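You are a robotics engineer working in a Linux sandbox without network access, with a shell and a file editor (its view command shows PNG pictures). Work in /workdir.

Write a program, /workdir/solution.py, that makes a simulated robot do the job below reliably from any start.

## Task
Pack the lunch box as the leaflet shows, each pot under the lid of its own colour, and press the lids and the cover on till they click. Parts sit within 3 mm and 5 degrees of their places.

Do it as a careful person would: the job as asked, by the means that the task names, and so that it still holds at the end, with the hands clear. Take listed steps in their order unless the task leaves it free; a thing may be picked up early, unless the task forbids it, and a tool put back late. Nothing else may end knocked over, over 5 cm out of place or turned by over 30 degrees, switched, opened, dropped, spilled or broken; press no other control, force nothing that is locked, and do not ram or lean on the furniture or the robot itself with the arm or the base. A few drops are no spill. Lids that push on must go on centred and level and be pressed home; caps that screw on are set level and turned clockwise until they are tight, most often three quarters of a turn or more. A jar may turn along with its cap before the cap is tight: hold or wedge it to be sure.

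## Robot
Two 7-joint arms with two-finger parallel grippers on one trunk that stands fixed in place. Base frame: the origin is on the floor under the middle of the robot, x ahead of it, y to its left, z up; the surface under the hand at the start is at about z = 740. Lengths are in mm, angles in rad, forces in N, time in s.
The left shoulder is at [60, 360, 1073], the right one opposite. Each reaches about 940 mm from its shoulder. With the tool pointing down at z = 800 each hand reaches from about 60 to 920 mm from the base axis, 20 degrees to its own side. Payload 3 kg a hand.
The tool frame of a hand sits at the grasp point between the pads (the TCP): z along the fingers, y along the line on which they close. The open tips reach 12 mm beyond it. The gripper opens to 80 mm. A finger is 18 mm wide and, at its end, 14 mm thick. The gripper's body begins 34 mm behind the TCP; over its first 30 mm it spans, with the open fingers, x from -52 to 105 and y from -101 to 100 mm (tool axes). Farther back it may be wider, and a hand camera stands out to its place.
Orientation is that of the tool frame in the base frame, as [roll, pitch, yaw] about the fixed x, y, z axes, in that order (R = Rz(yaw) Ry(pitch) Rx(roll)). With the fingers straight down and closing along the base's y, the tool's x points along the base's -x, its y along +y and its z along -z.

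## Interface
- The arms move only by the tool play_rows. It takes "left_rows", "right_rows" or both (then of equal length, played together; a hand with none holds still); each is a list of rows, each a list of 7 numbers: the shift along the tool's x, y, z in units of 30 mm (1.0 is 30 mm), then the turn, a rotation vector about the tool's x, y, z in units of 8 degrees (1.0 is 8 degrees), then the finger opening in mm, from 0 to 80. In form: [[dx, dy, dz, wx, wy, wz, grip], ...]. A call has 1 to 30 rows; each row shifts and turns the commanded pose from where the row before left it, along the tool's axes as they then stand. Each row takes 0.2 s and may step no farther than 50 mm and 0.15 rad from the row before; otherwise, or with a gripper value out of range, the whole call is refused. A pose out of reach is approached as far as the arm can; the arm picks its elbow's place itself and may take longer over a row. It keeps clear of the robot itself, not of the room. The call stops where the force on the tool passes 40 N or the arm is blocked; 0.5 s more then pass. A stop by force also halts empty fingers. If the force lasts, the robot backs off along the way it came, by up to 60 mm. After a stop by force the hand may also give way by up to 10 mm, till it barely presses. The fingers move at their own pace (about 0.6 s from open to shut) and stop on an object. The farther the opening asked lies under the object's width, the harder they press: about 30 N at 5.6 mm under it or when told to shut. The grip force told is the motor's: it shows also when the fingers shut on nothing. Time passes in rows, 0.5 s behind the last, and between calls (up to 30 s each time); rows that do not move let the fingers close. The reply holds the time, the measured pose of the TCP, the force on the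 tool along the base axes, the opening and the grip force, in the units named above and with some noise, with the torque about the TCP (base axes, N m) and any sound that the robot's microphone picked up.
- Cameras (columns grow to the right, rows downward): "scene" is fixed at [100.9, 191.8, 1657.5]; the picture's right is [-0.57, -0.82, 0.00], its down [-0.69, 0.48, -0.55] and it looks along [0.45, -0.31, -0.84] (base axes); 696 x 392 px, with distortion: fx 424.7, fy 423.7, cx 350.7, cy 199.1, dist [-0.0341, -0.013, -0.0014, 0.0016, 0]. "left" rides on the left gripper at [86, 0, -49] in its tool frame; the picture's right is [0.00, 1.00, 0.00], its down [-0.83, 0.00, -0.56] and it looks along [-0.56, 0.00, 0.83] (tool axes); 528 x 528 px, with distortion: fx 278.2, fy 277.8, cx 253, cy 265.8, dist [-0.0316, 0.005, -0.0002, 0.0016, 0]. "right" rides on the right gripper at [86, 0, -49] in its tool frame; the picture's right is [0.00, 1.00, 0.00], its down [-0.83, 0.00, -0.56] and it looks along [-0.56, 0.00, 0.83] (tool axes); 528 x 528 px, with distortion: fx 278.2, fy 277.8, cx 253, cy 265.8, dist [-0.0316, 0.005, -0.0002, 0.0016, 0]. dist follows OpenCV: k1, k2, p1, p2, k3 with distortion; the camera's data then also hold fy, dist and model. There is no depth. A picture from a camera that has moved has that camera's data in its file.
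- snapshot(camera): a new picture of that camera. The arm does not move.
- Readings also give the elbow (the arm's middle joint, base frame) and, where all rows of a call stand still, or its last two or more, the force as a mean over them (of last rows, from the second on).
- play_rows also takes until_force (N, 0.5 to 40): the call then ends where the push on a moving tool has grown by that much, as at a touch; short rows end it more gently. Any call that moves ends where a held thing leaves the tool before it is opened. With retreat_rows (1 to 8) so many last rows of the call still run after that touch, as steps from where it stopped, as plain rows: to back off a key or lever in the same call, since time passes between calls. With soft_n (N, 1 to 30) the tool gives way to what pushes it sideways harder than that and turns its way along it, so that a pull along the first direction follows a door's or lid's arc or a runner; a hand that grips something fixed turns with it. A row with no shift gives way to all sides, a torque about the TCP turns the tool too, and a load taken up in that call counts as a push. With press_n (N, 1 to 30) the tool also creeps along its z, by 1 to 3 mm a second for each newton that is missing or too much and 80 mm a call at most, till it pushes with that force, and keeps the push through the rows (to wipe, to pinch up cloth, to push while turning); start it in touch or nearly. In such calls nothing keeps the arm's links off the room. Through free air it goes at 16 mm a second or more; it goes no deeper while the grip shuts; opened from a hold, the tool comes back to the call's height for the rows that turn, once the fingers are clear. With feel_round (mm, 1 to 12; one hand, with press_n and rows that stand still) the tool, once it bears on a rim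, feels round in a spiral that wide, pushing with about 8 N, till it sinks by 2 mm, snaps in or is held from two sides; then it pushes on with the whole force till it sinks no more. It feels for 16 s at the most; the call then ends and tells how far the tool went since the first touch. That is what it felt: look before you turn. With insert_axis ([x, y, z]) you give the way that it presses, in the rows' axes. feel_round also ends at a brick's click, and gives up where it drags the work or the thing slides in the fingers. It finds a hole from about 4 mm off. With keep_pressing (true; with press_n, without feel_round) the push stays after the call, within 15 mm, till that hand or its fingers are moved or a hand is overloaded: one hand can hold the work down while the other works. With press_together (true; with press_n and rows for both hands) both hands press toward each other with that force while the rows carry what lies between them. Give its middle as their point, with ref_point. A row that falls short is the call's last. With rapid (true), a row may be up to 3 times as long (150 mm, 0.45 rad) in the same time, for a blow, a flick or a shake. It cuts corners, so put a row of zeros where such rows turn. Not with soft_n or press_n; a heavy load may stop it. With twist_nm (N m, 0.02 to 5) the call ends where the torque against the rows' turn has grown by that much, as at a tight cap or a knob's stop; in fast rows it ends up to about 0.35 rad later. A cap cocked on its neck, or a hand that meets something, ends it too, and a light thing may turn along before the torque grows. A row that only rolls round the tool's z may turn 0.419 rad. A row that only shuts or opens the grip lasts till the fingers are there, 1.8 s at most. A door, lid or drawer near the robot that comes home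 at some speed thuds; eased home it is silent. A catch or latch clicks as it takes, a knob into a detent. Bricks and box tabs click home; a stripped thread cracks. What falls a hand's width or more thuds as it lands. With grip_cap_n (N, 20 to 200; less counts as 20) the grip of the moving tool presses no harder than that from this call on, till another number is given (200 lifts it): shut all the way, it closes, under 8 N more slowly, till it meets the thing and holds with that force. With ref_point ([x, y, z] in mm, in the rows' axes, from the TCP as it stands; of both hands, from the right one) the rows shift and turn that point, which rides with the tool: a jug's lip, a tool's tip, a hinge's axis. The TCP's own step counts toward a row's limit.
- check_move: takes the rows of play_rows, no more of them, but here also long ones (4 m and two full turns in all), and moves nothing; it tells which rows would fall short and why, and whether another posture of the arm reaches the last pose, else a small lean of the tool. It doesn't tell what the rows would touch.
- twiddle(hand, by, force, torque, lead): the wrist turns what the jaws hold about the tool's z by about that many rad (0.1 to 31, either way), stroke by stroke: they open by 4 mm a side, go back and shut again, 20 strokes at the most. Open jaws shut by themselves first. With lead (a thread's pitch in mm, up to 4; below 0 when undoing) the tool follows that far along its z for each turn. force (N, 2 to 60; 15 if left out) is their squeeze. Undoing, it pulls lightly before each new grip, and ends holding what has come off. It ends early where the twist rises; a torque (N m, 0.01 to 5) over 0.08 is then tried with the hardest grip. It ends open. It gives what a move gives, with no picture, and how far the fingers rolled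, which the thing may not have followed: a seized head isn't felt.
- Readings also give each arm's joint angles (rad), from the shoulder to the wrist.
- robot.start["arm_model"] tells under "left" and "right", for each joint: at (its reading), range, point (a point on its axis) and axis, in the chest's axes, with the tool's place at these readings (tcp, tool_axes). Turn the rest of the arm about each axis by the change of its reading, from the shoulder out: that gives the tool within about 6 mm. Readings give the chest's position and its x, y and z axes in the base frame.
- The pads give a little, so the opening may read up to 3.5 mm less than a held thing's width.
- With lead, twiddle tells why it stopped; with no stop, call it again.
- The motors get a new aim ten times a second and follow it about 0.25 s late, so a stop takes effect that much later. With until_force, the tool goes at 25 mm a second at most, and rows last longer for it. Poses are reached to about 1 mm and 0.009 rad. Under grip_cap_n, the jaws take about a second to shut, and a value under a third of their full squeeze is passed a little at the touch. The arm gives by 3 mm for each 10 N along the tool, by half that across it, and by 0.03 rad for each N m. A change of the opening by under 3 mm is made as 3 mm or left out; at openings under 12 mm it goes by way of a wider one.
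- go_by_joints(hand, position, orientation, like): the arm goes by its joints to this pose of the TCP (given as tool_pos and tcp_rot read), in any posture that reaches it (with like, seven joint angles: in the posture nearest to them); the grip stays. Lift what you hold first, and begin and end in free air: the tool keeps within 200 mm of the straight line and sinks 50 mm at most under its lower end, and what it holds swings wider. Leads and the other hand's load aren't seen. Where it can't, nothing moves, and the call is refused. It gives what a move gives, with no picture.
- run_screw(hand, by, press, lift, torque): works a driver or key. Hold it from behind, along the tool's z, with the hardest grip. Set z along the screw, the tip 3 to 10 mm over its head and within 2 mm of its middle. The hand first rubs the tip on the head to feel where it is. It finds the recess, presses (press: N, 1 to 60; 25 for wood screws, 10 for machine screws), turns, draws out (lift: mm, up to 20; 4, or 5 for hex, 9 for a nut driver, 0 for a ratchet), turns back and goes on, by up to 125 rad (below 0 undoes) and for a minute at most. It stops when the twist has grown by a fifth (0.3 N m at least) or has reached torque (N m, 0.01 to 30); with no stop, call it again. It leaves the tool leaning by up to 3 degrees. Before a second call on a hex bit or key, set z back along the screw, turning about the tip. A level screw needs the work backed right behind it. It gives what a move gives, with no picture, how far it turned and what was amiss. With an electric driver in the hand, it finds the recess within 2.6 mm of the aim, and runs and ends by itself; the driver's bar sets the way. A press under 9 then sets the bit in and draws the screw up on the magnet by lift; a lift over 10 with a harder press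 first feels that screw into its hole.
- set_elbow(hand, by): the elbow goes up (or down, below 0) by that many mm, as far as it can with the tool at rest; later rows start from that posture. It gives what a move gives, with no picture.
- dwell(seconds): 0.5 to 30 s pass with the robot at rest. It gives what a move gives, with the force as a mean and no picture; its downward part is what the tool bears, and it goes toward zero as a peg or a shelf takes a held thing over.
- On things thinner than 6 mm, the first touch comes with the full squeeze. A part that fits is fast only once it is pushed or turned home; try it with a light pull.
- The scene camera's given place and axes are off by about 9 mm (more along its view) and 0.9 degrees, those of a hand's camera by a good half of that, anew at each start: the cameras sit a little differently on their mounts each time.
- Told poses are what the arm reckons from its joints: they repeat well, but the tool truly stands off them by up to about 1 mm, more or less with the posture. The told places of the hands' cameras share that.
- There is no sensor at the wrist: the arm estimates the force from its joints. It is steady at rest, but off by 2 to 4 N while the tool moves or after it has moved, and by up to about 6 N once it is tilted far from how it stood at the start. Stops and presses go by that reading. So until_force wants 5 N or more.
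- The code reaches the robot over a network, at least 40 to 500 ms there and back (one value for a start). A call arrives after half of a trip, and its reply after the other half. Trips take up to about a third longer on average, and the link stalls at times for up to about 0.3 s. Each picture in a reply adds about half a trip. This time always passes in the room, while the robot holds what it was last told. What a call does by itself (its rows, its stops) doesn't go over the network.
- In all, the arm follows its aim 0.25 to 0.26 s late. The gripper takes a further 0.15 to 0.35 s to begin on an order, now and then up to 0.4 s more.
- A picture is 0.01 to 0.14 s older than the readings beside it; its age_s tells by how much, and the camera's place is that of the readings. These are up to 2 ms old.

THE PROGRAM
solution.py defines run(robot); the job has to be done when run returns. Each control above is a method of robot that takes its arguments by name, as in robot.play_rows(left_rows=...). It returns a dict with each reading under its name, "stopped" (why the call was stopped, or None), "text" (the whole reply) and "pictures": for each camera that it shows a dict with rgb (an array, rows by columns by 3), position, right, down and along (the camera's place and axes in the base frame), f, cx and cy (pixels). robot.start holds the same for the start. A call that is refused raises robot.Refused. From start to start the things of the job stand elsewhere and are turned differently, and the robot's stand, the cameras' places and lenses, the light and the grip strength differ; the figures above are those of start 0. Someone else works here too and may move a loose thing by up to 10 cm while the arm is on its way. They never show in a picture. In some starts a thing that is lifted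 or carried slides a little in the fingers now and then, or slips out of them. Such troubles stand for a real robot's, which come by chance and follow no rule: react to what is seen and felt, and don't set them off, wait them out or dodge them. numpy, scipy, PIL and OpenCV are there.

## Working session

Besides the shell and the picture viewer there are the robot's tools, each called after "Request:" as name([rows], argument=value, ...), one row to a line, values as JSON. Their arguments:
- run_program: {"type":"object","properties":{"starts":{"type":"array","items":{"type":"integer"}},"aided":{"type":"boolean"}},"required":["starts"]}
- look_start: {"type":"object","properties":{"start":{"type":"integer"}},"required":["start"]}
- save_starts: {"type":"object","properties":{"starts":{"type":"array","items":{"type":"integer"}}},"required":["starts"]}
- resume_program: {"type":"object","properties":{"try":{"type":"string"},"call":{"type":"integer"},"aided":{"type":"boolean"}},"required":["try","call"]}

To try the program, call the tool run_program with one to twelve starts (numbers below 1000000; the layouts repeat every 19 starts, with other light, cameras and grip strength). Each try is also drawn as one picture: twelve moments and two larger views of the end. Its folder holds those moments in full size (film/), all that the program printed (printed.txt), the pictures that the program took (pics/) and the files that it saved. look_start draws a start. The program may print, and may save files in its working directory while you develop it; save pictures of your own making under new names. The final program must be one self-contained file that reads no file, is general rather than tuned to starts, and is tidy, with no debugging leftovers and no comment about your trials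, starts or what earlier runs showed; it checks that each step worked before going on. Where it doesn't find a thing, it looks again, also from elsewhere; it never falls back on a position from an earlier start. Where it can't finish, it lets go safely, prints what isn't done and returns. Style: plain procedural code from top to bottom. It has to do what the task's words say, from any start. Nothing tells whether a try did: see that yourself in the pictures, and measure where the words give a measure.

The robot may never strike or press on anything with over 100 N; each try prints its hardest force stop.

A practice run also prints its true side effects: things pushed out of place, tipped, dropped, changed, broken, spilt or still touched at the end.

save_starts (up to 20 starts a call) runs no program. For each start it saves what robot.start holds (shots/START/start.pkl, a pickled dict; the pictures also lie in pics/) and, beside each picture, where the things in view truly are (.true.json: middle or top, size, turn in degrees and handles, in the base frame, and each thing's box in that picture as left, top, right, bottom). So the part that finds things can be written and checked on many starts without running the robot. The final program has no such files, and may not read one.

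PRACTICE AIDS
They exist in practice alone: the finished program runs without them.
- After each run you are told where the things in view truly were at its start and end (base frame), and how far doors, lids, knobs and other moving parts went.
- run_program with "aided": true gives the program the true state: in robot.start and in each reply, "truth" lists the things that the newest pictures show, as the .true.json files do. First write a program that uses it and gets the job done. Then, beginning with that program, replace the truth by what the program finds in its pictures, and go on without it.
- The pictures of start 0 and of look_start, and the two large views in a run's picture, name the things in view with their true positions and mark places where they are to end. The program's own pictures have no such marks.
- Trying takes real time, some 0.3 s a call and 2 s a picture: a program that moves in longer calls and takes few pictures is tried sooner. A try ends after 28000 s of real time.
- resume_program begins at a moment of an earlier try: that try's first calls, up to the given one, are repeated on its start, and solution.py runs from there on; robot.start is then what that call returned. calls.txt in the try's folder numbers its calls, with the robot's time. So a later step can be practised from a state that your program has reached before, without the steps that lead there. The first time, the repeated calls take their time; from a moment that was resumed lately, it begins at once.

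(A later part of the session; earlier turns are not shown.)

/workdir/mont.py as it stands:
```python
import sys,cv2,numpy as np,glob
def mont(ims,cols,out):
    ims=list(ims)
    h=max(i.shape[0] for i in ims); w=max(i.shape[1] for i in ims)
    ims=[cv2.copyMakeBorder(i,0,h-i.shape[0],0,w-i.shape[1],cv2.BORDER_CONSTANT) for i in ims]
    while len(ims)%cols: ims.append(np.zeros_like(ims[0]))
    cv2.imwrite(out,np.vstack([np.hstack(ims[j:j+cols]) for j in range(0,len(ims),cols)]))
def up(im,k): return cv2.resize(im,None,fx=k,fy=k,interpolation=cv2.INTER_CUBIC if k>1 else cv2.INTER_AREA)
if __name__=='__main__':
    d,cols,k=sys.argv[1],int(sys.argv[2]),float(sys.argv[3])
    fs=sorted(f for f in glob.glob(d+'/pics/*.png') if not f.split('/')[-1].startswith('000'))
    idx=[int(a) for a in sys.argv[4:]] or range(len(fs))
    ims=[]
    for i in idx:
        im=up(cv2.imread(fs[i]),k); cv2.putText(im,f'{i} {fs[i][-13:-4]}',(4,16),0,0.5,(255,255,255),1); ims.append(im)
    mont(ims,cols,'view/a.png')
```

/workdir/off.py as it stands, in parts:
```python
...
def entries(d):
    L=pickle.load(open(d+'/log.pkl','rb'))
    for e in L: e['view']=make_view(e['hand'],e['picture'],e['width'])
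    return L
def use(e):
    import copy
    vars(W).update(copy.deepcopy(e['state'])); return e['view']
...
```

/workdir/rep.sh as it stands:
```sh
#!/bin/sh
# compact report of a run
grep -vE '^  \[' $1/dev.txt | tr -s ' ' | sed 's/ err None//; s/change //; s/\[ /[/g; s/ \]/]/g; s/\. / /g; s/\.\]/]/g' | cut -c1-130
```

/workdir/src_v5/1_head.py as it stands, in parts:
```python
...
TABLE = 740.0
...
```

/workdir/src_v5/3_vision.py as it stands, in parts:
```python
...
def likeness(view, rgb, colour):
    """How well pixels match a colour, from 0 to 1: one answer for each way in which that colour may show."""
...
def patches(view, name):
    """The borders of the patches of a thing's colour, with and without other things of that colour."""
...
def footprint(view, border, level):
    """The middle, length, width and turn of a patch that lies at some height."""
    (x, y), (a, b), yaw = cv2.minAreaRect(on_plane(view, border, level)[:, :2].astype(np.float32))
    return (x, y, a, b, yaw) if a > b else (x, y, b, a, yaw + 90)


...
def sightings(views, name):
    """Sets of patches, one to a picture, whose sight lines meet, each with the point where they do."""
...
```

Request:
run_program(starts=[20,22,24,26,28,30,32,37], aided=true)

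```text
start 20: the program ran to its end; ended at 288 s after 128 calls; force stops 0; side effects: none; picture: runs/024_start20/film.png
truly, at the start (base frame, mm): lunch box middle [691.0, -109.0, 753.0], turned 164.0 degrees; white divider middle [477.0, -349.0, 760.0], turned -101.0 degrees; orange divider middle [518.0, -357.0, 760.0], turned -101.0 degrees; red pot middle [391.0, -181.0, 761.0], turned 17.0 degrees; yellow pot middle [693.0, 48.0, 761.0], turned 165.0 degrees; green pot middle [494.0, -135.0, 761.0], turned -71.0 degrees; blue pot middle [581.0, 192.0, 761.0], turned -176.0 degrees; ice pack middle [623.0, -339.0, 757.0], turned -3.0 degrees; picnic spoon middle [579.0, -492.0, 746.0], turned -1.0 degrees; red lid middle [351.0, 174.0, 746.0], turned -11.0 degrees; yellow lid middle [735.0, 160.0, 746.0], turned -123.0 degrees; green lid middle [364.0, -96.0, 746.0], turned -96.0 degrees; blue lid middle [895.0, 144.0, 746.0], turned 101.0 degrees; lunch box cover middle [746.0, -317.0, 768.0], turned -93.0 degrees; crank grip middle [650.0, 233.0, 758.0], turned -90.0 degrees; grinding cone middle [530.0, 285.0, 753.0], turned -90.0 degrees
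truly, at the end (base frame, mm): lunch box middle [691.0, -109.0, 753.0], turned 164.0 degrees; white divider middle [650.0, -196.0, 742.0], turned 177.0 degrees; orange divider middle [518.0, -357.0, 760.0], turned -101.0 degrees; yellow pot middle [693.0, 48.0, 761.0], turned 165.0 degrees; green pot middle [494.0, -135.0, 761.0], turned -71.0 degrees; blue pot middle [581.0, 192.0, 761.0], turned -176.0 degrees; ice pack middle [623.0, -339.0, 757.0], turned -3.0 degrees; picnic spoon middle [579.0, -492.0, 746.0], turned -1.0 degrees; yellow lid middle [735.0, 160.0, 746.0], turned -123.0 degrees; blue lid middle [895.0, 144.0, 746.0], turned 101.0 degrees; lunch box cover middle [746.0, -318.0, 768.0], turned -93.0 degrees; napkin middle [423.0, -649.0, 759.0], its own corners [[512.0, -609.0, 741.0], [508.0, -707.0, 744.0], [405.0, -742.0, 741.0], [366.0, -538.0, 743.0]], 25% lying open; thumb nut middle [530.0, 410.0, 746.0], turned -90.0 degrees; bearing bush middle [587.0, 410.0, 749.0], turned -90.0 degrees; thumb nut middle [530.0, 352.0, 746.0], turned -90.0 degrees; slotted block middle [497.0, -353.0, 746.0], turned -101.0 degrees
Stopped: the white divider was not found.  Not packed: white divider, orange divider, red pot, yellow pot, green pot, blue pot, red lid, yellow lid, green lid, blue lid, ice pack, spoon, cover

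start 22: the program ran to its end; ended at 1624 s after 809 calls; force stops 1, the hardest at 40 N; side effects: none; picture: runs/024_start22/film.png
truly, at the start (base frame, mm): lunch box middle [557.0, -141.0, 753.0], turned 164.0 degrees; white divider middle [460.0, -342.0, 760.0], turned -89.0 degrees; orange divider middle [502.0, -341.0, 760.0], turned -89.0 degrees; red pot middle [370.0, -95.0, 761.0], turned 22.0 degrees; yellow pot middle [470.0, 190.0, 761.0], turned 7.0 degrees; green pot middle [599.0, 32.0, 761.0], turned 62.0 degrees; blue pot middle [584.0, 190.0, 761.0], turned -27.0 degrees; ice pack middle [732.0, -133.0, 757.0], turned 177.0 degrees; picnic spoon middle [519.0, -474.0, 746.0], turned -115.0 degrees; red lid middle [754.0, 166.0, 746.0], turned -45.0 degrees; yellow lid middle [731.0, 72.0, 746.0], turned -167.0 degrees; green lid middle [449.0, 41.0, 746.0], turned -56.0 degrees; blue lid middle [899.0, 179.0, 746.0], turned 154.0 degrees; lunch box cover middle [741.0, -357.0, 768.0], turned -91.0 degrees; slotted block middle [481.0, -342.0, 746.0], turned -89.0 degrees; dome nut middle [592.0, 285.0, 751.0], turned -90.0 degrees
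truly, at the end (base frame, mm): lunch box middle [559.0, -141.0, 753.0], turned 164.0 degrees; white divider middle [584.0, -149.0, 760.0], turned 164.0 degrees; orange divider middle [584.0, -148.0, 760.0], turned -106.0 degrees; red pot middle [607.0, -187.0, 765.0], turned -39.0 degrees; yellow pot middle [543.0, -170.0, 765.0], turned -70.0 degrees; green pot middle [623.0, -128.0, 765.0], turned 3.0 degrees; blue pot middle [560.0, -109.0, 765.0], turned 5.0 degrees; ice pack middle [495.0, -123.0, 761.0], turned 164.0 degrees; picnic spoon middle [496.0, -123.0, 779.0], turned 164.0 degrees; red lid middle [607.0, -187.0, 783.0], turned 35.0 degrees; yellow lid middle [543.0, -170.0, 783.0], turned -169.0 degrees; green lid middle [623.0, -128.0, 783.0], turned -115.0 degrees; blue lid middle [560.0, -109.0, 783.0], turned 18.0 degrees; lunch box cover middle [559.0, -141.0, 787.0], turned 164.0 degrees; napkin middle [423.0, -649.0, 759.0], its own corners [[512.0, -609.0, 741.0], [508.0, -707.0, 744.0], [405.0, -742.0, 741.0], [366.0, -538.0, 743.0]], 25% lying open; thumb nut middle [530.0, 410.0, 746.0], turned -90.0 degrees

start 24: the program ran to its end; ended at 1405 s after 686 calls; force stops 2, the hardest at 40 N; side effects: none; picture: runs/024_start24/film.png
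truly, at the start (base frame, mm): lunch box middle [677.0, -13.0, 753.0], turned -92.0 degrees; white divider middle [549.0, -208.0, 760.0], turned -94.0 degrees; orange divider middle [591.0, -211.0, 760.0], turned -94.0 degrees; red pot middle [673.0, 191.0, 761.0], turned 31.0 degrees; yellow pot middle [513.0, -61.0, 761.0], turned -10.0 degrees; green pot middle [809.0, -81.0, 761.0], turned 43.0 degrees; blue pot middle [473.0, 174.0, 761.0], turned -61.0 degrees; ice pack middle [649.0, -241.0, 757.0], turned 0.0 degrees; picnic spoon middle [427.0, -203.0, 746.0], turned -79.0 degrees; red lid middle [575.0, 194.0, 746.0], turned -143.0 degrees; yellow lid middle [800.0, 100.0, 746.0], turned 66.0 degrees; green lid middle [500.0, 69.0, 746.0], turned -80.0 degrees; blue lid middle [876.0, 287.0, 746.0], turned -112.0 degrees; lunch box cover middle [769.0, -262.0, 768.0], turned -97.0 degrees; slotted block middle [570.0, -210.0, 746.0], turned -94.0 degrees; grinding cone middle [580.0, 385.0, 753.0], turned -90.0 degrees
truly, at the end (base frame, mm): lunch box middle [678.0, -12.0, 753.0], turned -92.0 degrees; white divider middle [679.0, 14.0, 760.0], turned -92.0 degrees; yellow pot middle [710.0, -19.0, 765.0], turned -49.0 degrees; ice pack middle [677.0, -78.0, 761.0], turned 89.0 degrees; picnic spoon middle [677.0, -77.0, 779.0], turned -91.0 degrees; red lid middle [710.0, 46.0, 783.0], turned -129.0 degrees; yellow lid middle [710.0, -19.0, 783.0], turned 34.0 degrees; lunch box cover middle [678.0, -12.0, 787.0], turned -92.0 degrees; napkin middle [473.0, -549.0, 759.0], its own corners [[562.0, -509.0, 741.0], [558.0, -607.0, 744.0], [455.0, -642.0, 741.0], [416.0, -438.0, 743.0]], 25% lying open; bearing bush middle [637.0, 510.0, 749.0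], turned -90.0 degrees; red slat middle [410.0, -870.0, 746.0], turned -92.0 degrees; red slat middle [470.0, -870.0, 746.0], turned -89.0 degrees; pillar middle [709.0, 500.0, 781.0], turned -90.0 degrees; red slat middle [530.0, -870.0, 746.0], turned -86.0 degrees; mill case middle [740.0, 635.0, 825.0], turned -90.0 degrees

start 26: the program ran to its end; ended at 1677 s after 801 calls; force stops 1, the hardest at 40 N; side effects: none; picture: runs/024_start26/film.png
truly, at the start (base frame, mm): lunch box middle [694.0, -88.0, 753.0], turned 174.0 degrees; white divider middle [570.0, -330.0, 760.0], turned -75.0 degrees; orange divider middle [611.0, -320.0, 760.0], turned -75.0 degrees; red pot middle [545.0, -74.0, 761.0], turned 3.0 degrees; yellow pot middle [432.0, 122.0, 761.0], turned -50.0 degrees; green pot middle [613.0, 177.0, 761.0], turned 71.0 degrees; blue pot middle [403.0, -56.0, 761.0], turned 129.0 degrees; ice pack middle [590.0, -463.0, 757.0], turned -67.0 degrees; picnic spoon middle [479.0, -187.0, 746.0], turned -130.0 degrees; red lid middle [731.0, 72.0, 746.0], turned -157.0 degrees; yellow lid middle [850.0, 165.0, 746.0], turned 12.0 degrees; green lid middle [826.0, 62.0, 746.0], turned 55.0 degrees; blue lid middle [581.0, 59.0, 746.0], turned -43.0 degrees; lunch box cover middle [764.0, -304.0, 768.0], turned -90.0 degrees; crank grip middle [700.0, 233.0, 758.0], turned -90.0 degrees; dome nut middle [642.0, 285.0, 751.0], turned -90.0 degrees
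truly, at the end (base frame, mm): lunch box middle [696.0, -87.0, 753.0], turned 175.0 degrees; orange divider middle [722.0, -89.0, 760.0], turned -95.0 degrees; red pot middle [752.0, -124.0, 765.0], turned -34.0 degrees; yellow pot middle [686.0, -118.0, 765.0], turned -117.0 degrees; ice pack middle [631.0, -82.0, 761.0], turned -6.0 degrees; picnic spoon middle [630.0, -81.0, 779.0], turned 175.0 degrees; red lid middle [752.0, -124.0, 783.0], turned 120.0 degrees; yellow lid middle [686.0, -118.0, 783.0], turned 123.0 degrees; green lid middle [757.0, -62.0, 783.0], turned -38.0 degrees; lunch box cover middle [696.0, -87.0, 787.0], turned 175.0 degrees; napkin middle [473.0, -649.0, 759.0], its own corners [[562.0, -609.0, 741.0], [558.0, -707.0, 744.0], [455.0, -742.0, 741.0], [416.0, -538.0, 743.0]], 25% lying open; grinding cone middle [580.0, 285.0, 753.0], turned -90.0 degrees; mill case middle [740.0, 535.0, 825.0], turned -90.0 degrees; slotted block middle [591.0, -325.0, 746.0], turned -75.0 degrees

start 28: the program ran to its end; ended at 2194 s after 1015 calls; force stops 0; side effects: none; picture: runs/024_start28/film.png
truly, at the start (base frame, mm): lunch box middle [662.0, -89.0, 753.0], turned 8.0 degrees; white divider middle [439.0, -267.0, 760.0], turned -80.0 degrees; orange divider middle [481.0, -260.0, 760.0], turned -80.0 degrees; red pot middle [557.0, 164.0, 761.0], turned -53.0 degrees; yellow pot middle [453.0, -56.0, 761.0], turned 150.0 degrees; green pot middle [672.0, 77.0, 761.0], turned 24.0 degrees; blue pot middle [897.0, 203.0, 761.0], turned -173.0 degrees; ice pack middle [464.0, -137.0, 757.0], turned 91.0 degrees; picnic spoon middle [395.0, -417.0, 746.0], turned -4.0 degrees; red lid middle [760.0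, 118.0, 746.0], turned -108.0 degrees; yellow lid middle [768.0, 216.0, 746.0], turned 15.0 degrees; green lid middle [342.0, -62.0, 746.0], turned 65.0 degrees; blue lid middle [572.0, 73.0, 746.0], turned 170.0 degrees; lunch box cover middle [683.0, -350.0, 768.0], turned -167.0 degrees; slotted block middle [460.0, -263.0, 746.0], turned -80.0 degrees; grinding cone middle [530.0, 335.0, 753.0], turned -90.0 degrees
truly, at the end (base frame, mm): lunch box middle [663.0, -89.0, 753.0], turned 8.0 degrees; white divider middle [638.0, -93.0, 760.0], turned -172.0 degrees; orange divider middle [637.0, -94.0, 760.0], turned -82.0 degrees; red pot middle [601.0, -67.0, 765.0], turned -87.0 degrees; green pot middle [608.0, -128.0, 765.0], turned -35.0 degrees; blue pot middle [674.0, -120.0, 765.0], turned 90.0 degrees; ice pack middle [728.0, -80.0, 761.0], turned -172.0 degrees; picnic spoon middle [728.0, -79.0, 779.0], turned 8.0 degrees; green lid middle [608.0, -128.0, 783.0], turned -161.0 degrees; blue lid middle [674.0, -120.0, 783.0], turned 134.0 degrees; lunch box cover middle [663.0, -89.0, 787.0], turned -172.0 degrees; napkin middle [423.0, -599.0, 759.0], its own corners [[512.0, -559.0, 741.0], [508.0, -657.0, 744.0], [405.0, -692.0, 741.0], [366.0, -488.0, 743.0]], 25% lying open; thumb nut middle [530.0, 402.0, 746.0], turned -90.0 degrees; copper spacer middle [587.0, 402.0, 744.0], turned -90.0 degrees; grinding cone middle [530.0, 335.0, 753.0], turned -90.0 degrees; mill case middle [690.0, 585.0, 825.0], turned -90.0 degrees

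start 30: the program ran to its end; ended at 1667 s after 767 calls; force stops 1, the hardest at 40 N; side effects: none; picture: runs/024_start30/film.png
truly, at the start (base frame, mm): lunch box middle [630.0, -80.0, 753.0], turned -90.0 degrees; white divider middle [495.0, -285.0, 760.0], turned -104.0 degrees; orange divider middle [535.0, -295.0, 760.0], turned -104.0 degrees; red pot middle [371.0, -142.0, 761.0], turned 49.0 degrees; yellow pot middle [459.0, -21.0, 761.0], turned -13.0 degrees; green pot middle [465.0, -107.0, 761.0], turned -142.0 degrees; blue pot middle [633.0, 80.0, 761.0], turned 127.0 degrees; ice pack middle [613.0, -273.0, 757.0], turned 9.0 degrees; picnic spoon middle [526.0, -414.0, 746.0], turned 104.0 degrees; red lid middle [798.0, 230.0, 746.0], turned -142.0 degrees; yellow lid middle [589.0, 200.0, 746.0], turned -25.0 degrees; green lid middle [757.0, -68.0, 746.0], turned 43.0 degrees; blue lid middle [350.0, 179.0, 746.0], turned 55.0 degrees; lunch box cover middle [732.0, -308.0, 768.0], turned -90.0 degrees; slotted block middle [515.0, -290.0, 746.0], turned -104.0 degrees; grinding cone middle [530.0, 335.0, 753.0], turned -90.0 degrees
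truly, at the end (base frame, mm): lunch box middle [631.0, -79.0, 753.0], turned -90.0 degrees; white divider middle [631.0, -53.0, 760.0], turned -90.0 degrees; orange divider middle [631.0, -53.0, 760.0], turned 180.0 degrees; green pot middle [601.0, -19.0, 765.0], turned -179.0 degrees; blue pot middle [599.0, -86.0, 765.0], turned 87.0 degrees; ice pack middle [631.0, -145.0, 761.0], turned 90.0 degrees; picnic spoon middle [632.0, -146.0, 779.0], turned -90.0 degrees; red lid middle [662.0, -20.0, 783.0], turned 20.0 degrees; yellow lid middle [661.0, -86.0, 783.0], turned 5.0 degrees; green lid middle [601.0, -19.0, 783.0], turned 79.0 degrees; blue lid middle [599.0, -86.0, 783.0], turned -3.0 degrees; lunch box cover middle [631.0, -79.0, 787.0], turned -90.0 degrees; napkin middle [423.0, -599.0, 759.0], its own corners [[512.0, -559.0, 741.0], [508.0, -657.0, 744.0], [405.0, -692.0, 741.0], [366.0, -488.0, 743.0]], 25% lying open; thumb nut middle [530.0, 460.0, 746.0], turned -90.0 degrees; thumb nut middle [530.0, 402.0, 746.0], turned -90.0 degrees; bearing bush middle [587.0, 460.0, 749.0], turned -90.0 degrees

start 32: the program ran to its end; ended at 1565 s after 857 calls; force stops 3, the hardest at 40 N; side effects: none; picture: runs/024_start32/film.png
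truly, at the start (base frame, mm): lunch box middle [684.0, -193.0, 753.0], turned 5.0 degrees; white divider middle [544.0, -405.0, 760.0], turned -75.0 degrees; orange divider middle [584.0, -395.0, 760.0], turned -75.0 degrees; red pot middle [817.0, 55.0, 761.0], turned -71.0 degrees; yellow pot middle [435.0, -16.0, 761.0], turned 95.0 degrees; green pot middle [474.0, -219.0, 761.0], turned 112.0 degrees; blue pot middle [482.0, -119.0, 761.0], turned 121.0 degrees; ice pack middle [388.0, -221.0, 757.0], turned 167.0 degrees; picnic spoon middle [556.0, -525.0, 746.0], turned -74.0 degrees; red lid middle [692.0, 110.0, 746.0], turned -66.0 degrees; yellow lid middle [800.0, -58.0, 746.0], turned 1.0 degrees; green lid middle [501.0, 128.0, 746.0], turned -27.0 degrees; blue lid middle [600.0, 4.0, 746.0], turned 166.0 degrees; lunch box cover middle [757.0, -391.0, 768.0], turned -94.0 degrees; slotted block middle [564.0, -400.0, 746.0], turned -75.0 degrees; crank grip middle [700.0, 183.0, 758.0], turned -90.0 degrees
truly, at the end (base frame, mm): lunch box middle [685.0, -193.0, 753.0], turned 5.0 degrees; white divider middle [659.0, -196.0, 760.0], turned -175.0 degrees; orange divider middle [659.0, -196.0, 760.0], turned -85.0 degrees; red pot middle [623.0, -168.0, 765.0], turned -162.0 degrees; yellow pot middle [689.0, -162.0, 765.0], turned 51.0 degrees; green pot middle [628.0, -230.0, 765.0], turned 150.0 degrees; blue pot middle [695.0, -223.0, 765.0], turned 90.0 degrees; ice pack middle [750.0, -187.0, 761.0], turned -175.0 degrees; picnic spoon middle [750.0, -188.0, 779.0], turned 5.0 degrees; red lid middle [623.0, -168.0, 783.0], turned -136.0 degrees; yellow lid middle [689.0, -162.0, 783.0], turned 57.0 degrees; green lid middle [628.0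, -230.0, 783.0], turned -67.0 degrees; blue lid middle [695.0, -223.0, 783.0], turned 163.0 degrees; lunch box cover middle [685.0, -193.0, 787.0], turned -175.0 degrees; napkin middle [473.0, -699.0, 759.0], its own corners [[562.0, -659.0, 741.0], [558.0, -757.0, 744.0], [455.0, -792.0, 741.0], [416.0, -588.0, 743.0]], 25% lying open; slotted block middle [564.0, -400.0, 746.0], turned -75.0 degrees

start 37: the program ran to its end; ended at 1572 s after 774 calls; force stops 0; side effects: none; picture: runs/024_start37/film.png
truly, at the start (base frame, mm): lunch box middle [661.0, -173.0, 753.0], turned -84.0 degrees; white divider middle [552.0, -366.0, 760.0], turned -96.0 degrees; orange divider middle [594.0, -371.0, 760.0], turned -96.0 degrees; red pot middle [615.0, -21.0, 761.0], turned 148.0 degrees; yellow pot middle [450.0, 48.0, 761.0], turned 17.0 degrees; green pot middle [798.0, 91.0, 761.0], turned 173.0 degrees; blue pot middle [465.0, -73.0, 761.0], turned 38.0 degrees; ice pack middle [480.0, -206.0, 757.0], turned 14.0 degrees; picnic spoon middle [446.0, -446.0, 746.0], turned 82.0 degrees; red lid middle [719.0, 5.0, 746.0], turned 12.0 degrees; yellow lid middle [790.0, -230.0, 746.0], turned -69.0 degrees; green lid middle [899.0, 140.0, 746.0], turned 58.0 degrees; blue lid middle [544.0, 160.0, 746.0], turned -47.0 degrees; lunch box cover middle [740.0, -409.0, 768.0], turned -104.0 degrees; crank grip middle [700.0, 183.0, 758.0], turned -90.0 degrees; dome nut middle [642.0, 235.0, 751.0], turned -90.0 degrees
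truly, at the end (base frame, mm): lunch box middle [660.0, -173.0, 753.0], turned -84.0 degrees; white divider middle [658.0, -146.0, 760.0], turned -84.0 degrees; orange divider middle [658.0, -146.0, 760.0], turned -174.0 degrees; red pot middle [685.0, -111.0, 765.0], turned 127.0 degrees; yellow pot middle [691.0, -176.0, 765.0], turned -30.0 degrees; green pot middle [622.0, -117.0, 765.0], turned 107.0 degrees; blue pot middle [629.0, -182.0, 765.0], turned 4.0 degrees; ice pack middle [666.0, -238.0, 761.0], turned -84.0 degrees; picnic spoon middle [668.0, -238.0, 779.0], turned -84.0 degrees; red lid middle [685.0, -111.0, 783.0], turned 178.0 degrees; yellow lid middle [691.0, -176.0, 783.0], turned -60.0 degrees; green lid middle [622.0, -117.0, 783.0], turned 119.0 degrees; blue lid middle [629.0, -182.0, 783.0], turned -84.0 degrees; lunch box cover middle [660.0, -173.0, 787.0], turned -84.0 degrees; napkin middle [473.0, -699.0, 759.0], its own corners [[562.0, -659.0, 741.0], [558.0, -757.0, 744.0], [455.0, -792.0, 741.0], [416.0, -588.0, 743.0]], 25% lying open; thumb nut middle [580.0, 360.0, 746.0], turned -90.0 degrees
```

```bash
cd /workdir && for s in 20 22 24 26 28 30 32 37; do echo "== $s"; ./rep.sh runs/024_start$s | grep -E 'FINAL|SLIP|DROP|FOUND|TROUBLE|HANDED|drag|FLIPPED|False|Traceback'; grep -E 'stopped|Stopped' runs/024_start$s/dev.txt | grep -E '40|blocked' | cut -c1-230 | head -5; done
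```

```text
== 20
DROP white divider 9 13
NOT FOUND white divider 22 [650.0, -196.0, 742.0] 90
TROUBLE the white divider was not found
FINAL wd 103.9/-18/13/T90 od 312.1/0/5 rp 349.9/-4 yp 185.8/-4 gp 265.6/-4 bp 291.7/-4 rl 509.3/-37 yl 302.8/-37 gl 392.5/-37 bl 2
== 22
DROP orange divider 0 8
FOUND orange divider pics 25-33 [512 -313 753 89] err [0.5 -0.8 -0.1] tilt 0/0 7s
HANDED True
FLIPPED red lid 180
FOUND red lid pics 50-58 [558 39 752 -26] err [0.5 -0.4 0] tilt 180/180 3s
HANDED True
TAKE blue lid left drag cost 165 slant 28/28 w 0 [900 178 740 -29] 
HANDED True
FLIPPED ice pack 180
FOUND ice pack pics 79-87 [487 41 774 -90] err [0.7 -0.2 0] tilt 180/180 10s
HANDED True
SLIP spoon
FOUND spoon pics 93-101 [511 -438 740 23] err [0.3 -0.4 0] tilt 0/0 5s
TAKE spoon right drag cost 252 slant 0/0 w 0 [511 -438 740 23] 
TAKE spoon right drag cost 246 slant 0/0 w 0 [438 -469 740 23] 
TAKE spoon right drag cost 275 slant 28/28 w 0 [363 -461 740 23] 
TAKE spoon right drag cost 275 slant 28/28 w 0 [364 -462 740 23] 
TAKE spoon right drag cost 58 slant 28/28 w 0 [320 -457 740 23] 
SPOT spoon False 0.00/111 [0 0 0 0] err [-8.5 19 0] tilt 0/0
FOUND spoon pics 108-116 [303 -404 740 23] err [0.4 -1.1 0] tilt 0/0 6s
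TAKE spoon left drag cost 48 slant 18/18 w 0 [303 -404 740 23] 
TAKE spoon left drag cost 49 slant 18/18 w 0 [303 -404 740 24] 
TAKE spoon left drag cost 49 slant 18/18 w 0 [302 -404 740 23] 
TAKE spoon left drag cost 49 slant 18/18 w 0 [302 -404 740 23] 
FINAL wd 0.9/0/-0 od 0.5/0/-0 rp 0.7/0 yp 1.5/0 gp 1.7/0 bp 1.2/0 rl 0.7/0 yl 1.5/0 gl 1.7/0 bl 1.2/0 ip 1.1/0/-0 ss 0.1/0/-0 cc 0
  [340] fasten>press>lower r n=28 pos [ 607.3 -186.   789.6] F [0.  0.  1.2] w 54.6 38.2 heard: snap stopped in row 18 (right hand): the force on the tool changed by as much as was asked; the commanded pose now 
  [689] deliver>drag>move r n=21 pos [ 305.8 -454.7  771.3] F [2.1 1.3 1.6] w 0.0 0.1 stops so far: 1, the hardest at 40 N stopped in row 13 (right hand): the force on the tool passed its limit at 40 N (the readings are from after
  [696] deliver>drag>lower r n=24 pos [ 318.4 -447.3  770.6] F [1.7 1.6 0.8] w 0.0 0.0 stops so far: 1, the hardest at 40 N stopped in row 9 (right hand): the force on the tool changed by as much as was asked; the commanded pose n
  [750] deliver>drag>lower l n=25 pos [ 293.5 -405.1  769. ] F [-0.6 -0.2  0. ] w 0.0 30.7 stops so far: 1, the hardest at 40 N stopped in row 13 (left hand): the force on the tool changed by as much as was asked; the commanded po
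  [800] fasten>press>lower r n=28 pos [ 559.7 -141.   813.2] F [-2.8 -1.1  2.4] w 13.5 39.2 heard: snap stops so far: 1, the hardest at 40 N stopped in row 11 (right hand): the force on the tool changed by as much as was asked; th
== 24
DROP orange divider 6 13
FOUND orange divider pics 25-33 [650 -87 766 144] err [-0.5 -0.5 -0.1] tilt 0/0 in box 9s
HANDED False
FLIPPED green lid 0
FOUND green lid pics 59-67 [485 -57 740 170] err [0.1 -1 0] tilt 0/0 3s
HANDED True
FLIPPED ice pack 90
FOUND ice pack pics 76-84 [443 -80 764 -130] err [-0 -0.3 0.7] tilt 90/90 7s
HANDED True
HANDED False
FLIPPED spoon 0
FOUND spoon pics 90-98 [485 -35 740 90] err [0.1 -1.4 0] tilt 0/0 7s
FINAL wd 0.5/0/-0 od 0.5/0/-0 rp 0.8/0 yp 1.3/0 gp 1.4/0 bp 0.9/0 rl 0.8/0 yl 1.3/0 gl 1.4/0 bl 0.9/0 ip 1.1/0/1 ss 0.9/0/1 cc 0.0
  [279] fasten>press>lower l n=28 pos [710.2  45.6 789.4] F [ 2.2 -0.7  2.9] w 54.2 40.4 heard: snap stopped in row 17 (left hand): the force on the tool changed by as much as was asked; the commanded pose now l
  [315] fasten>press>lower l n=28 pos [708.  -18.2 790.6] F [-0.6  0.4  3.8] w 54.2 40.8 heard: snap stopped in row 19 (left hand): the force on the tool changed by as much as was asked; the commanded pose now l
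  [358] hand_over>hand_over>move r n=13 pos [502.5 -15.4 840.7] F [-0.7  2.9 -0.6] w 54.2 40.9 stops so far: 1, the hardest at 40 N stopped in row 13 (right hand): the force on the tool passed its limit at 40 N (the readings are f
  [412] fasten>press>lower r n=28 pos [648.4  49.  790.7] F [-0.1  0.3 -0.2] w 54.8 41.0 heard: snap stops so far: 1, the hardest at 40 N stopped in row 18 (right hand): the force on the tool changed by as much as was asked; the c
  [463] fasten>press>lower r n=28 pos [645.8 -18.3 789.2] F [-1.4 -1.7 -1. ] w 54.2 40.0 heard: snap stops so far: 1, the hardest at 40 N stopped in row 17 (right hand): the force on the tool changed by as much as was asked; the c
== 26
DROP white divider 7 15
FOUND white divider pics 22-30 [645 -170 742 1] err [0 0.7 0] tilt 90/90 8s
HANDED True
HANDED True
FLIPPED yellow lid 180
FOUND yellow lid pics 57-65 [508 -83 752 -92] err [-1.2 1.2 0] tilt 180/0 9s
HANDED True
SPOT green lid False 0.00/144 [0 0 0 -0] err [-9.4 -54.3 0] tilt 0/0
FOUND green lid pics 71-79 [836 117 740 14] err [-0.1 0.4 0] tilt 0/0 5s
HANDED True
FLIPPED ice pack 90
FOUND ice pack pics 88-96 [475 -59 764 -68] err [0.1 0.7 0.7] tilt 90/90 8s
HANDED True
HANDED False
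FLIPPED spoon 0
FOUND spoon pics 102-110 [486 -58 740 -90] err [-0.4 1.1 0] tilt 0/0 9s
FINAL wd 0.6/0/0 od 0.5/0/0 rp 0.7/0 yp 0.9/0 gp 1.1/0 bp 1.4/0 rl 0.7/0 yl 0.9/0 gl 1.1/0 bl 1.4/0 ip 1.1/0/-1 ss 0.9/0/0 cc 0.0/
  [711] hand_over>hand_over>move r n=13 pos [493.1 -36.9 824.3] F [ 2.  -4.4 -5.1] w 11.2 27.8 stops so far: 1, the hardest at 40 N stopped in row 12 (right hand): the force on the tool passed its limit at 40 N (the readings are f
  [720] flip>set_aside>lower r n=10 pos [485.8 -55.9 758.6] F [ 2.4 -2.   0. ] w 11.2 28.4 stops so far: 1, the hardest at 40 N stopped in row 10 (right hand): the force on the tool changed by as much as was asked; the commanded p
  [792] fasten>press>lower r n=28 pos [696.1 -87.2 813.1] F [ 1.1 -3.3 -1.9] w 13.6 28.0 heard: snap stops so far: 1, the hardest at 40 N stopped in row 15 (right hand): the force on the tool changed by as much as was asked; the c
== 28
DROP orange divider 6 10
FOUND orange divider pics 25-33 [633 -156 758 96] err [-0.8 0.1 -0] tilt 5/5 in box 9s
SLIP yellow pot
FOUND yellow pot pics 41-49 [668 -73 769 49] err [-0.8 0.4 0] tilt 90/90 in box 8s
FOUND yellow pot pics 51-59 [506 20 765 180] err [-0.7 -0.2 -0.5] tilt 90/90 8s
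FOUND yellow pot pics 61-69 [460 -35 740 109] err [-0.2 0.2 0] tilt 0/0 11s
SPOT green pot False 0.00/129 [0 0 0 0] err [3.3 -93 0] tilt 0/0
FOUND green pot pics 74-82 [667 171 740 14] err [-0.9 0.1 0] tilt 0/0 4s
HANDED True
FLIPPED green lid 179
FOUND green lid pics 103-111 [438 -32 752 -94] err [-0.7 -0.3 0] tilt 180/180 3s
HANDED True
SPOT ice pack False 0.08/169 [0 0 0 0] err [2.5 24 0] tilt 0/0
FOUND ice pack pics 122-130 [460 -160 740 141] err [-1.1 0 0] tilt 0/0 8s
HANDED True
FLIPPED ice pack 90
FOUND ice pack pics 132-140 [480 -12 764 -75] err [-1.2 -0.5 0.7] tilt 90/90 9s
SLIP ice pack
FOUND ice pack pics 142-150 [467 38 764 -105] err [-1.1 -0.3 0.7] tilt 90/90 8s
HANDED True
HANDED True
FLIPPED spoon 180
FOUND spoon pics 156-164 [462 -30 752 -90] err [-0.5 -0.7 0] tilt 180/180 4s
HANDED True
FINAL wd 1.2/0/-0 od 1.3/0/-0 rp 1.2/0 yp 0.6/0 gp 0.6/0 bp 1.2/0 rl 1.2/0 yl 0.6/0 gl 0.6/0 bl 1.2/0 ip 0.4/0/-0 ss 0.8/0/-0 cc 0
  [640] fasten>press>lower r n=28 pos [ 608.  -127.7  790.8] F [ 1.  -0.9  3. ] w 54.3 27.5 heard: snap stopped in row 15 (right hand): the force on the tool changed by as much as was asked; the commanded pose now 
== 30
DROP white divider 7 10
FOUND white divider pics 22-30 [612 -101 763 1] err [0.4 -1.2 1] tilt 88/88 in box 10s
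HANDED True
SPOT yellow pot False 0.00/115 [0 -0 0 0] err [-70.5 -68.6 0] tilt 0/0
FOUND yellow pot pics 41-49 [531 45 740 11] err [0.8 -1 0] tilt 0/0 12s
HANDED False
FLIPPED red lid 0
FOUND red lid pics 60-68 [485 -60 740 93] err [0.3 -1.2 0] tilt 0/0 4s
HANDED True
FLIPPED ice pack 179
FOUND ice pack pics 86-94 [464 -33 774 -90] err [0.6 -0.8 0] tilt 180/180 12s
HANDED True
SPOT spoon False 0.00/137 [0 0 0 0] err [3.3 38.6 0] tilt 0/0
FOUND spoon pics 100-108 [525 -454 740 -177] err [0.7 -1.4 0] tilt 0/0 10s
TAKE spoon right drag cost 26 slant 0/0 w 0 [525 -454 740 -177] 
FINAL wd 0.4/0/0 od 0.4/0/0 rp 0.4/0 yp 1.0/0 gp 1.0/0 bp 1.1/0 rl 0.4/0 yl 1.0/0 gl 1.0/0 bl 1.1/0 ip 0.6/0/0 ss 2.0/0/0 cc 0.0/1
  [297] hand_over>hand_over>move r n=16 pos [ 499.1 -113.2  841. ] F [-1.5 -0.8 -0.6] w 79.8 0.0 stops so far: 1, the hardest at 40 N stopped in row 13 (right hand): the force on the tool passed its limit at 40 N (the readings are
  [353] fasten>press>lower r n=28 pos [661.6 -20.7 790.8] F [-0.3 -1.6  1.4] w 54.8 43.0 heard: snap stops so far: 1, the hardest at 40 N stopped in row 17 (right hand): the force on the tool changed by as much as was asked; the c
  [390] fasten>press>lower l n=28 pos [662.4 -86.4 790.2] F [-2.1  2.1  2.2] w 54.6 42.7 heard: snap stops so far: 1, the hardest at 40 N stopped in row 19 (left hand): the force on the tool changed by as much as was asked; the co
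  [418] deliver>insert>lower r n=12 pos [598.7 -20.1 798.6] F [ 0.1 -1.2 -0.7] w 54.0 43.0 stops so far: 1, the hardest at 40 N stopped in row 12 (right hand): the force on the tool changed by as much as was asked; the commanded p
  [428] fasten>press>lower r n=28 pos [599.5 -20.1 791.7] F [ 0.5 -2.1  1.8] w 54.0 42.8 heard: snap stops so far: 1, the hardest at 40 N stopped in row 15 (right hand): the force on the tool changed by as much as was asked; the c
== 32
DROP white divider 6 14
FOUND white divider pics 22-30 [631 -300 742 -110] err [0.6 -0.9 0] tilt 90/90 7s
FOUND white divider pics 32-40 [631 -301 742 -124] err [0.3 -0.5 0] tilt 90/90 8s
FOUND white divider pics 42-50 [405 -430 742 -144] err [0.7 -0.6 0] tilt 90/90 6s
HANDED True
SPOT white divider False 0.00/169 [-0 0 0 0] err [43.4 -66.9 4] tilt 0/0
FOUND white divider pics 54-62 [502 -340 740 105] err [0.7 -0.8 0] tilt 0/0 5s
HANDED False
FLIPPED blue lid 0
FOUND blue lid pics 95-103 [509 -59 740 80] err [0.3 -0.8 0] tilt 0/0 8s
HANDED True
FLIPPED ice pack 90
FOUND ice pack pics 108-116 [501 -58 764 -87] err [1 -0.4 0.7] tilt 90/90 7s
HANDED True
HANDED False
FLIPPED spoon 0
FOUND spoon pics 122-130 [486 -59 740 90] err [0.5 -1.1 0] tilt 0/0 2s
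FINAL wd 0.8/0/0 od 0.8/0/0 rp 0.8/0 yp 0.5/0 gp 1.1/0 bp 0.8/0 rl 0.8/0 yl 0.5/0 gl 1.1/0 bl 0.8/0 ip 0.4/0/0 ss 0.7/0/0 cc 0.0/1
  [107] take>shut_on>set_grip r n=3 pos [ 643.2 -311.3  752.7] F [-1.2 -1.2 -2.4] w 36.7 0.1 stops so far: 1, the hardest at 40 N stopped in row 1 (right hand): the force on the tool passed its limit at 40 N (the readings are from
  [180] deliver>take>lower r n=4 pos [ 369.8 -468.4  752.5] F [-0.1  0.4 -0.1] w 40.0 0.1 stops so far: 1, the hardest at 40 N stopped in row 4 (right hand): the force on the tool changed by as much as was asked; the commanded pos
  [296] deliver>set_aside>lower l n=8 pos [412.9  85.4 786.7] F [-0.5 -0.5  2.2] w 47.6 35.0 stops so far: 1, the hardest at 40 N stopped in row 8 (left hand): the force on the tool changed by as much as was asked; the commanded p
  [420] fasten>press>lower l n=28 pos [ 622.5 -167.1  789.3] F [2.1 2.5 4.2] w 54.6 34.6 heard: snap stops so far: 1, the hardest at 40 N stopped in row 21 (left hand): the force on the tool changed by as much as was asked; the co
  [476] fasten>press>lower r n=28 pos [ 688.3 -161.3  789.2] F [-1.8  0.2  1.5] w 54.6 34.5 heard: snap stops so far: 1, the hardest at 40 N stopped in row 19 (right hand): the force on the tool changed by as much as was asked; th
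== 37
DROP white divider 0 9
FOUND white divider pics 22-30 [569 -338 753 85] err [0.8 -0.2 -0] tilt 0/0 10s
HANDED True
FLIPPED red lid 180
FOUND red lid pics 51-59 [486 -60 752 -21] err [-233.1 -64.8 0] tilt 180/0 2s
HANDED True
HANDED True
FLIPPED ice pack 180
FOUND ice pack pics 79-87 [485 -59 774 -90] err [4.9 146.9 0] tilt 180/0 10s
HANDED True
HANDED True
FLIPPED spoon 180
FOUND spoon pics 93-101 [483 -107 752 -120] err [0.1 -0.2 0] tilt 180/180 6s
HANDED True
FINAL wd 1.0/0/0 od 1.0/0/0 rp 0.3/0 yp 0.7/0 gp 1.2/0 bp 1.1/0 rl 0.3/0 yl 0.7/0 gl 1.2/0 bl 1.1/0 ip 0.6/0/0 ss 1.4/0/0 cc 0.0/1
  [640] flip>set_aside>lower l n=12 pos [ 462.5 -141.7  756.5] F [ 0.8 -1.   0.2] w 11.2 32.9 stopped in row 12 (left hand): the force on the tool changed by as much as was asked; the commanded pose now l
```

```bash
cd /workdir && cat sh.py off.py | head -70; ./rep.sh runs/024_start20 | tail -12; grep PIC runs/024_start20/dev.txt | tail -26 | tr '\n' ';' | cut -c1-1200; python3 sh.py runs/024_start20 1 3 22 23 24
```

```text
from off import *
d=sys.argv[1]; L=entries(d); k=float(sys.argv[2]); ims=[]
for a in sys.argv[4:]:
    i,*names=a.split(':'); i=int(i); v=use(L[i]); items=[]
    S=L[min(i+1,len(L)-1)]['state']
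    for n in names:
        n=n.replace('_',' ')
        T=v.tool@W.held.pose if W.held and W.held.name==n else W.things[n]
        items.append((n,fit([v],n,T)))
    im=show(v,items,k,crop=bool(names)) if names else up(v.rgb[:,:,::-1].copy(),k)
    im=im.copy(); cv2.putText(im,str(i),(4,16),0,0.5,(255,255,255),1); ims.append(im)
mont(ims,int(sys.argv[3]),'view/a.png')
import sys,pickle,glob,time
src=''.join(open(f).read() for f in sorted(glob.glob('src/[0-9]_*.py')))
exec(compile(src,'main','exec'))
from mont import mont,up
np.set_printoptions(precision=2,suppress=True,linewidth=220)
TN={'box':'lunch box','cover':'lunch box cover','spoon':'picnic spoon'}
def load(d):
    L=pickle.load(open(d+'/log.pkl','rb')); V=[]; TR={}
    for e in L:
        v=make_view(e['hand'],e['picture'],e['width']); v.read=e['tool']; v.tag=e['tag']; v.e=e; V.append(v)
        for t in e['truth'] or []: TR.setdefault(t['name'],t)
    W.things={}; W.packed=[]; W.held=None; W.mount={h:np.eye(4) for h in HANDS}; W.balance={h:white_balance([v for v in V if v.hand==h and v.tag=='survey']) for h in HANDS}
    return V,TR
def terr(name,T,TR):
    t=TR[TN.get(name,name)]; yaw=t['yaw']+(90 if name in('ice pack','spoon') else 0)
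    return np.r_[T[:2,3]-t['centre'][:2],wrap(heading(T)-yaw,KIT[name].period) if KIT[name].period else 0]
def show(v,items,k=1,reach=3,crop=False):
    im=up(v.rgb[:,:,::-1].copy(),k) if k!=1 else v.rgb[:,:,::-1].copy(); al=[]
    for name,T in items:
        p=project(v,apply(T,outline(v,name,T,2)[0])); al.append(p); e=find_edges(v,name,T,reach)
        for q in (p+.5)*k: im[int(q[1]),int(q[0])]=(255,0,255)
        if k>1:
            for q in (e.pixels+.5)*k: cv2.circle(im,(int(q[0]),int(q[1])),1,(0,255,255),-1)
    if crop:
        al=np.concatenate(al); a=np.clip(al.min(0)-15,0,527)*k; b=np.clip(al.max(0)+15,0,527)*k; im=im[int(a[1]):int(b[1]),int(a[0]):int(b[0])]
    return im
def entries(d):
    L=pickle.load(open(d+'/log.pkl','rb'))
    for e in L: e['view']=make_view(e['hand'],e['picture'],e['width'])
    return L
def use(e):
    import copy
    vars(W).update(copy.deepcopy(e['state'])); return e['view']
def xyt(T): return np.r_[T[:3, 3], heading(T)]
TAKE white divider right pack cost 7 slant 0/0 w 4 [478 -349 744 79] 
SPOT white divider True 1.00/166 [-0.5 0.1 0 -0.2] err [0.5 -0 0] tilt 0/0
DROP white divider 9 13
NOT FOUND white divider 22 [650.0, -196.0, 742.0] 90
TROUBLE the white divider was not found
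FINAL wd 103.9/-18/13/T90 od 312.1/0/5 rp 349.9/-4 yp 185.8/-4 gp 265.6/-4 bp 291.7/-4 rl 509.3/-37 yl 302.8/-37 gl 392.5/-37 bl 2
  [54] PIC 18 get_bearings>circle;  [57] PIC 19 get_bearings>circle;  [60] PIC 20 get_bearings>circle;  [65] PIC 21 take>approach>approach;  [76] PIC 22 search>search>circle;  [78] PIC 23 search>search>circle;  [80] PIC 24 search>search>circle;  [84] PIC 25 search>search>survey;  [86] PIC 26 search>search>survey;  [88] PIC 27 search>search>survey;  [90] PIC 28 search>search>survey;  [94] PIC 29 search>search>survey;  [96] PIC 30 search>search>survey;  [98] PIC 31 search>search>survey;  [100] PIC 32 search>search>survey;  [102] PIC 33 search>search>survey;  [106] PIC 34 search>search>survey;  [108] PIC 35 search>search>survey;  [110] PIC 36 search>search>survey;  [112] PIC 37 search>search>survey;  [116] PIC 38 search>search>survey;  [118] PIC 39 search>search>survey;  [120] PIC 40 search>search>survey;  [122] PIC 41 search>search>survey;  [124] PIC 42 search>search>survey;  [127] PIC 43 ;
```

View /workdir/view/a.png

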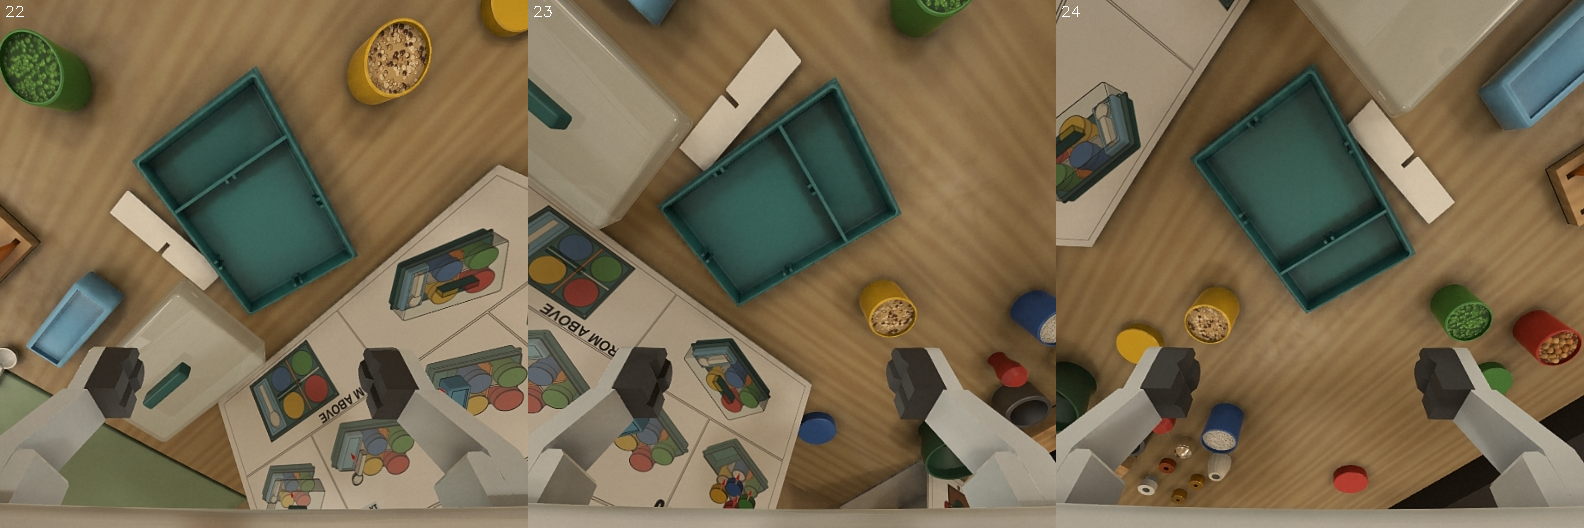

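```bash
cd /workdir && cat > t43.py <<'E'
from off import *
L=entries('runs/024_start20'); use(L[24]); ims=[]
for i in (22,23,24):
    v=L[i]['view']; m=likeness(v,v.rgb,'white')[0]
    im=cv2.cvtColor((m*255).astype(np.uint8),cv2.COLOR_GRAY2BGR)
    for b in patches(v,'white divider'):
        f=footprint(v,b,TABLE+25); cv2.polylines(im,[b.astype(np.int32)],True,(0,0,255),1)
        if f[2]>40: print(i,np.round(f))
    ims.append(im)
mont(ims,3,'view/a.png')
V=[L[i]['view'] for i in (22,23,24)]
print(len(sightings(V,'white divider')))
E
python3 t43.py
```

```text
22 [1027. -392.  129.   71.  137.]
22 [1155. -163.   45.   34.   80.]
22 [ 756. -343.   96.   24.   88.]
22 [1003. -209.  254.  118.  137.]
22 [1053.  -87.  126.  121.   58.]
22 [ 594. -441.   50.   25.  111.]
22 [ 623. -394.   42.   23.   12.]
22 [ 880. -248.  139.   97.   89.]
22 [ 624. -347.   67.   41.   87.]
22 [ 622. -343.  127.   51.   88.]
22 [882. -27. 117.  73.  64.]
22 [ 881. -290.  948.  610.   41.]
23 [851. 417.  75.  41.  56.]
23 [1291.  -68.   92.   53.  130.]
23 [1036.  112.   58.   15.   60.]
23 [1043.  114.  184.   94.   40.]
23 [1160.  -99.   76.   52.   76.]
23 [1024.  -60.  245.  108.   41.]
23 [1033. -202.   88.   31.   21.]
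23 [883. -20. 127.  69.  65.]
23 [590. 211.  42.  17.  64.]
23 [ 862. -272.   42.    6.  160.]
23 [841.  36. 959. 735. 132.]
24 [594. 393.  45.  26. 106.]
24 [550. 245. 116.  45. 128.]
24 [454. 160. 940. 407.  43.]
24 [ 620. -318.   76.   49.   86.]
24 [ 680. -215.  167.  155.  132.]
24 [885. -55. 284. 110.  89.]
2
```

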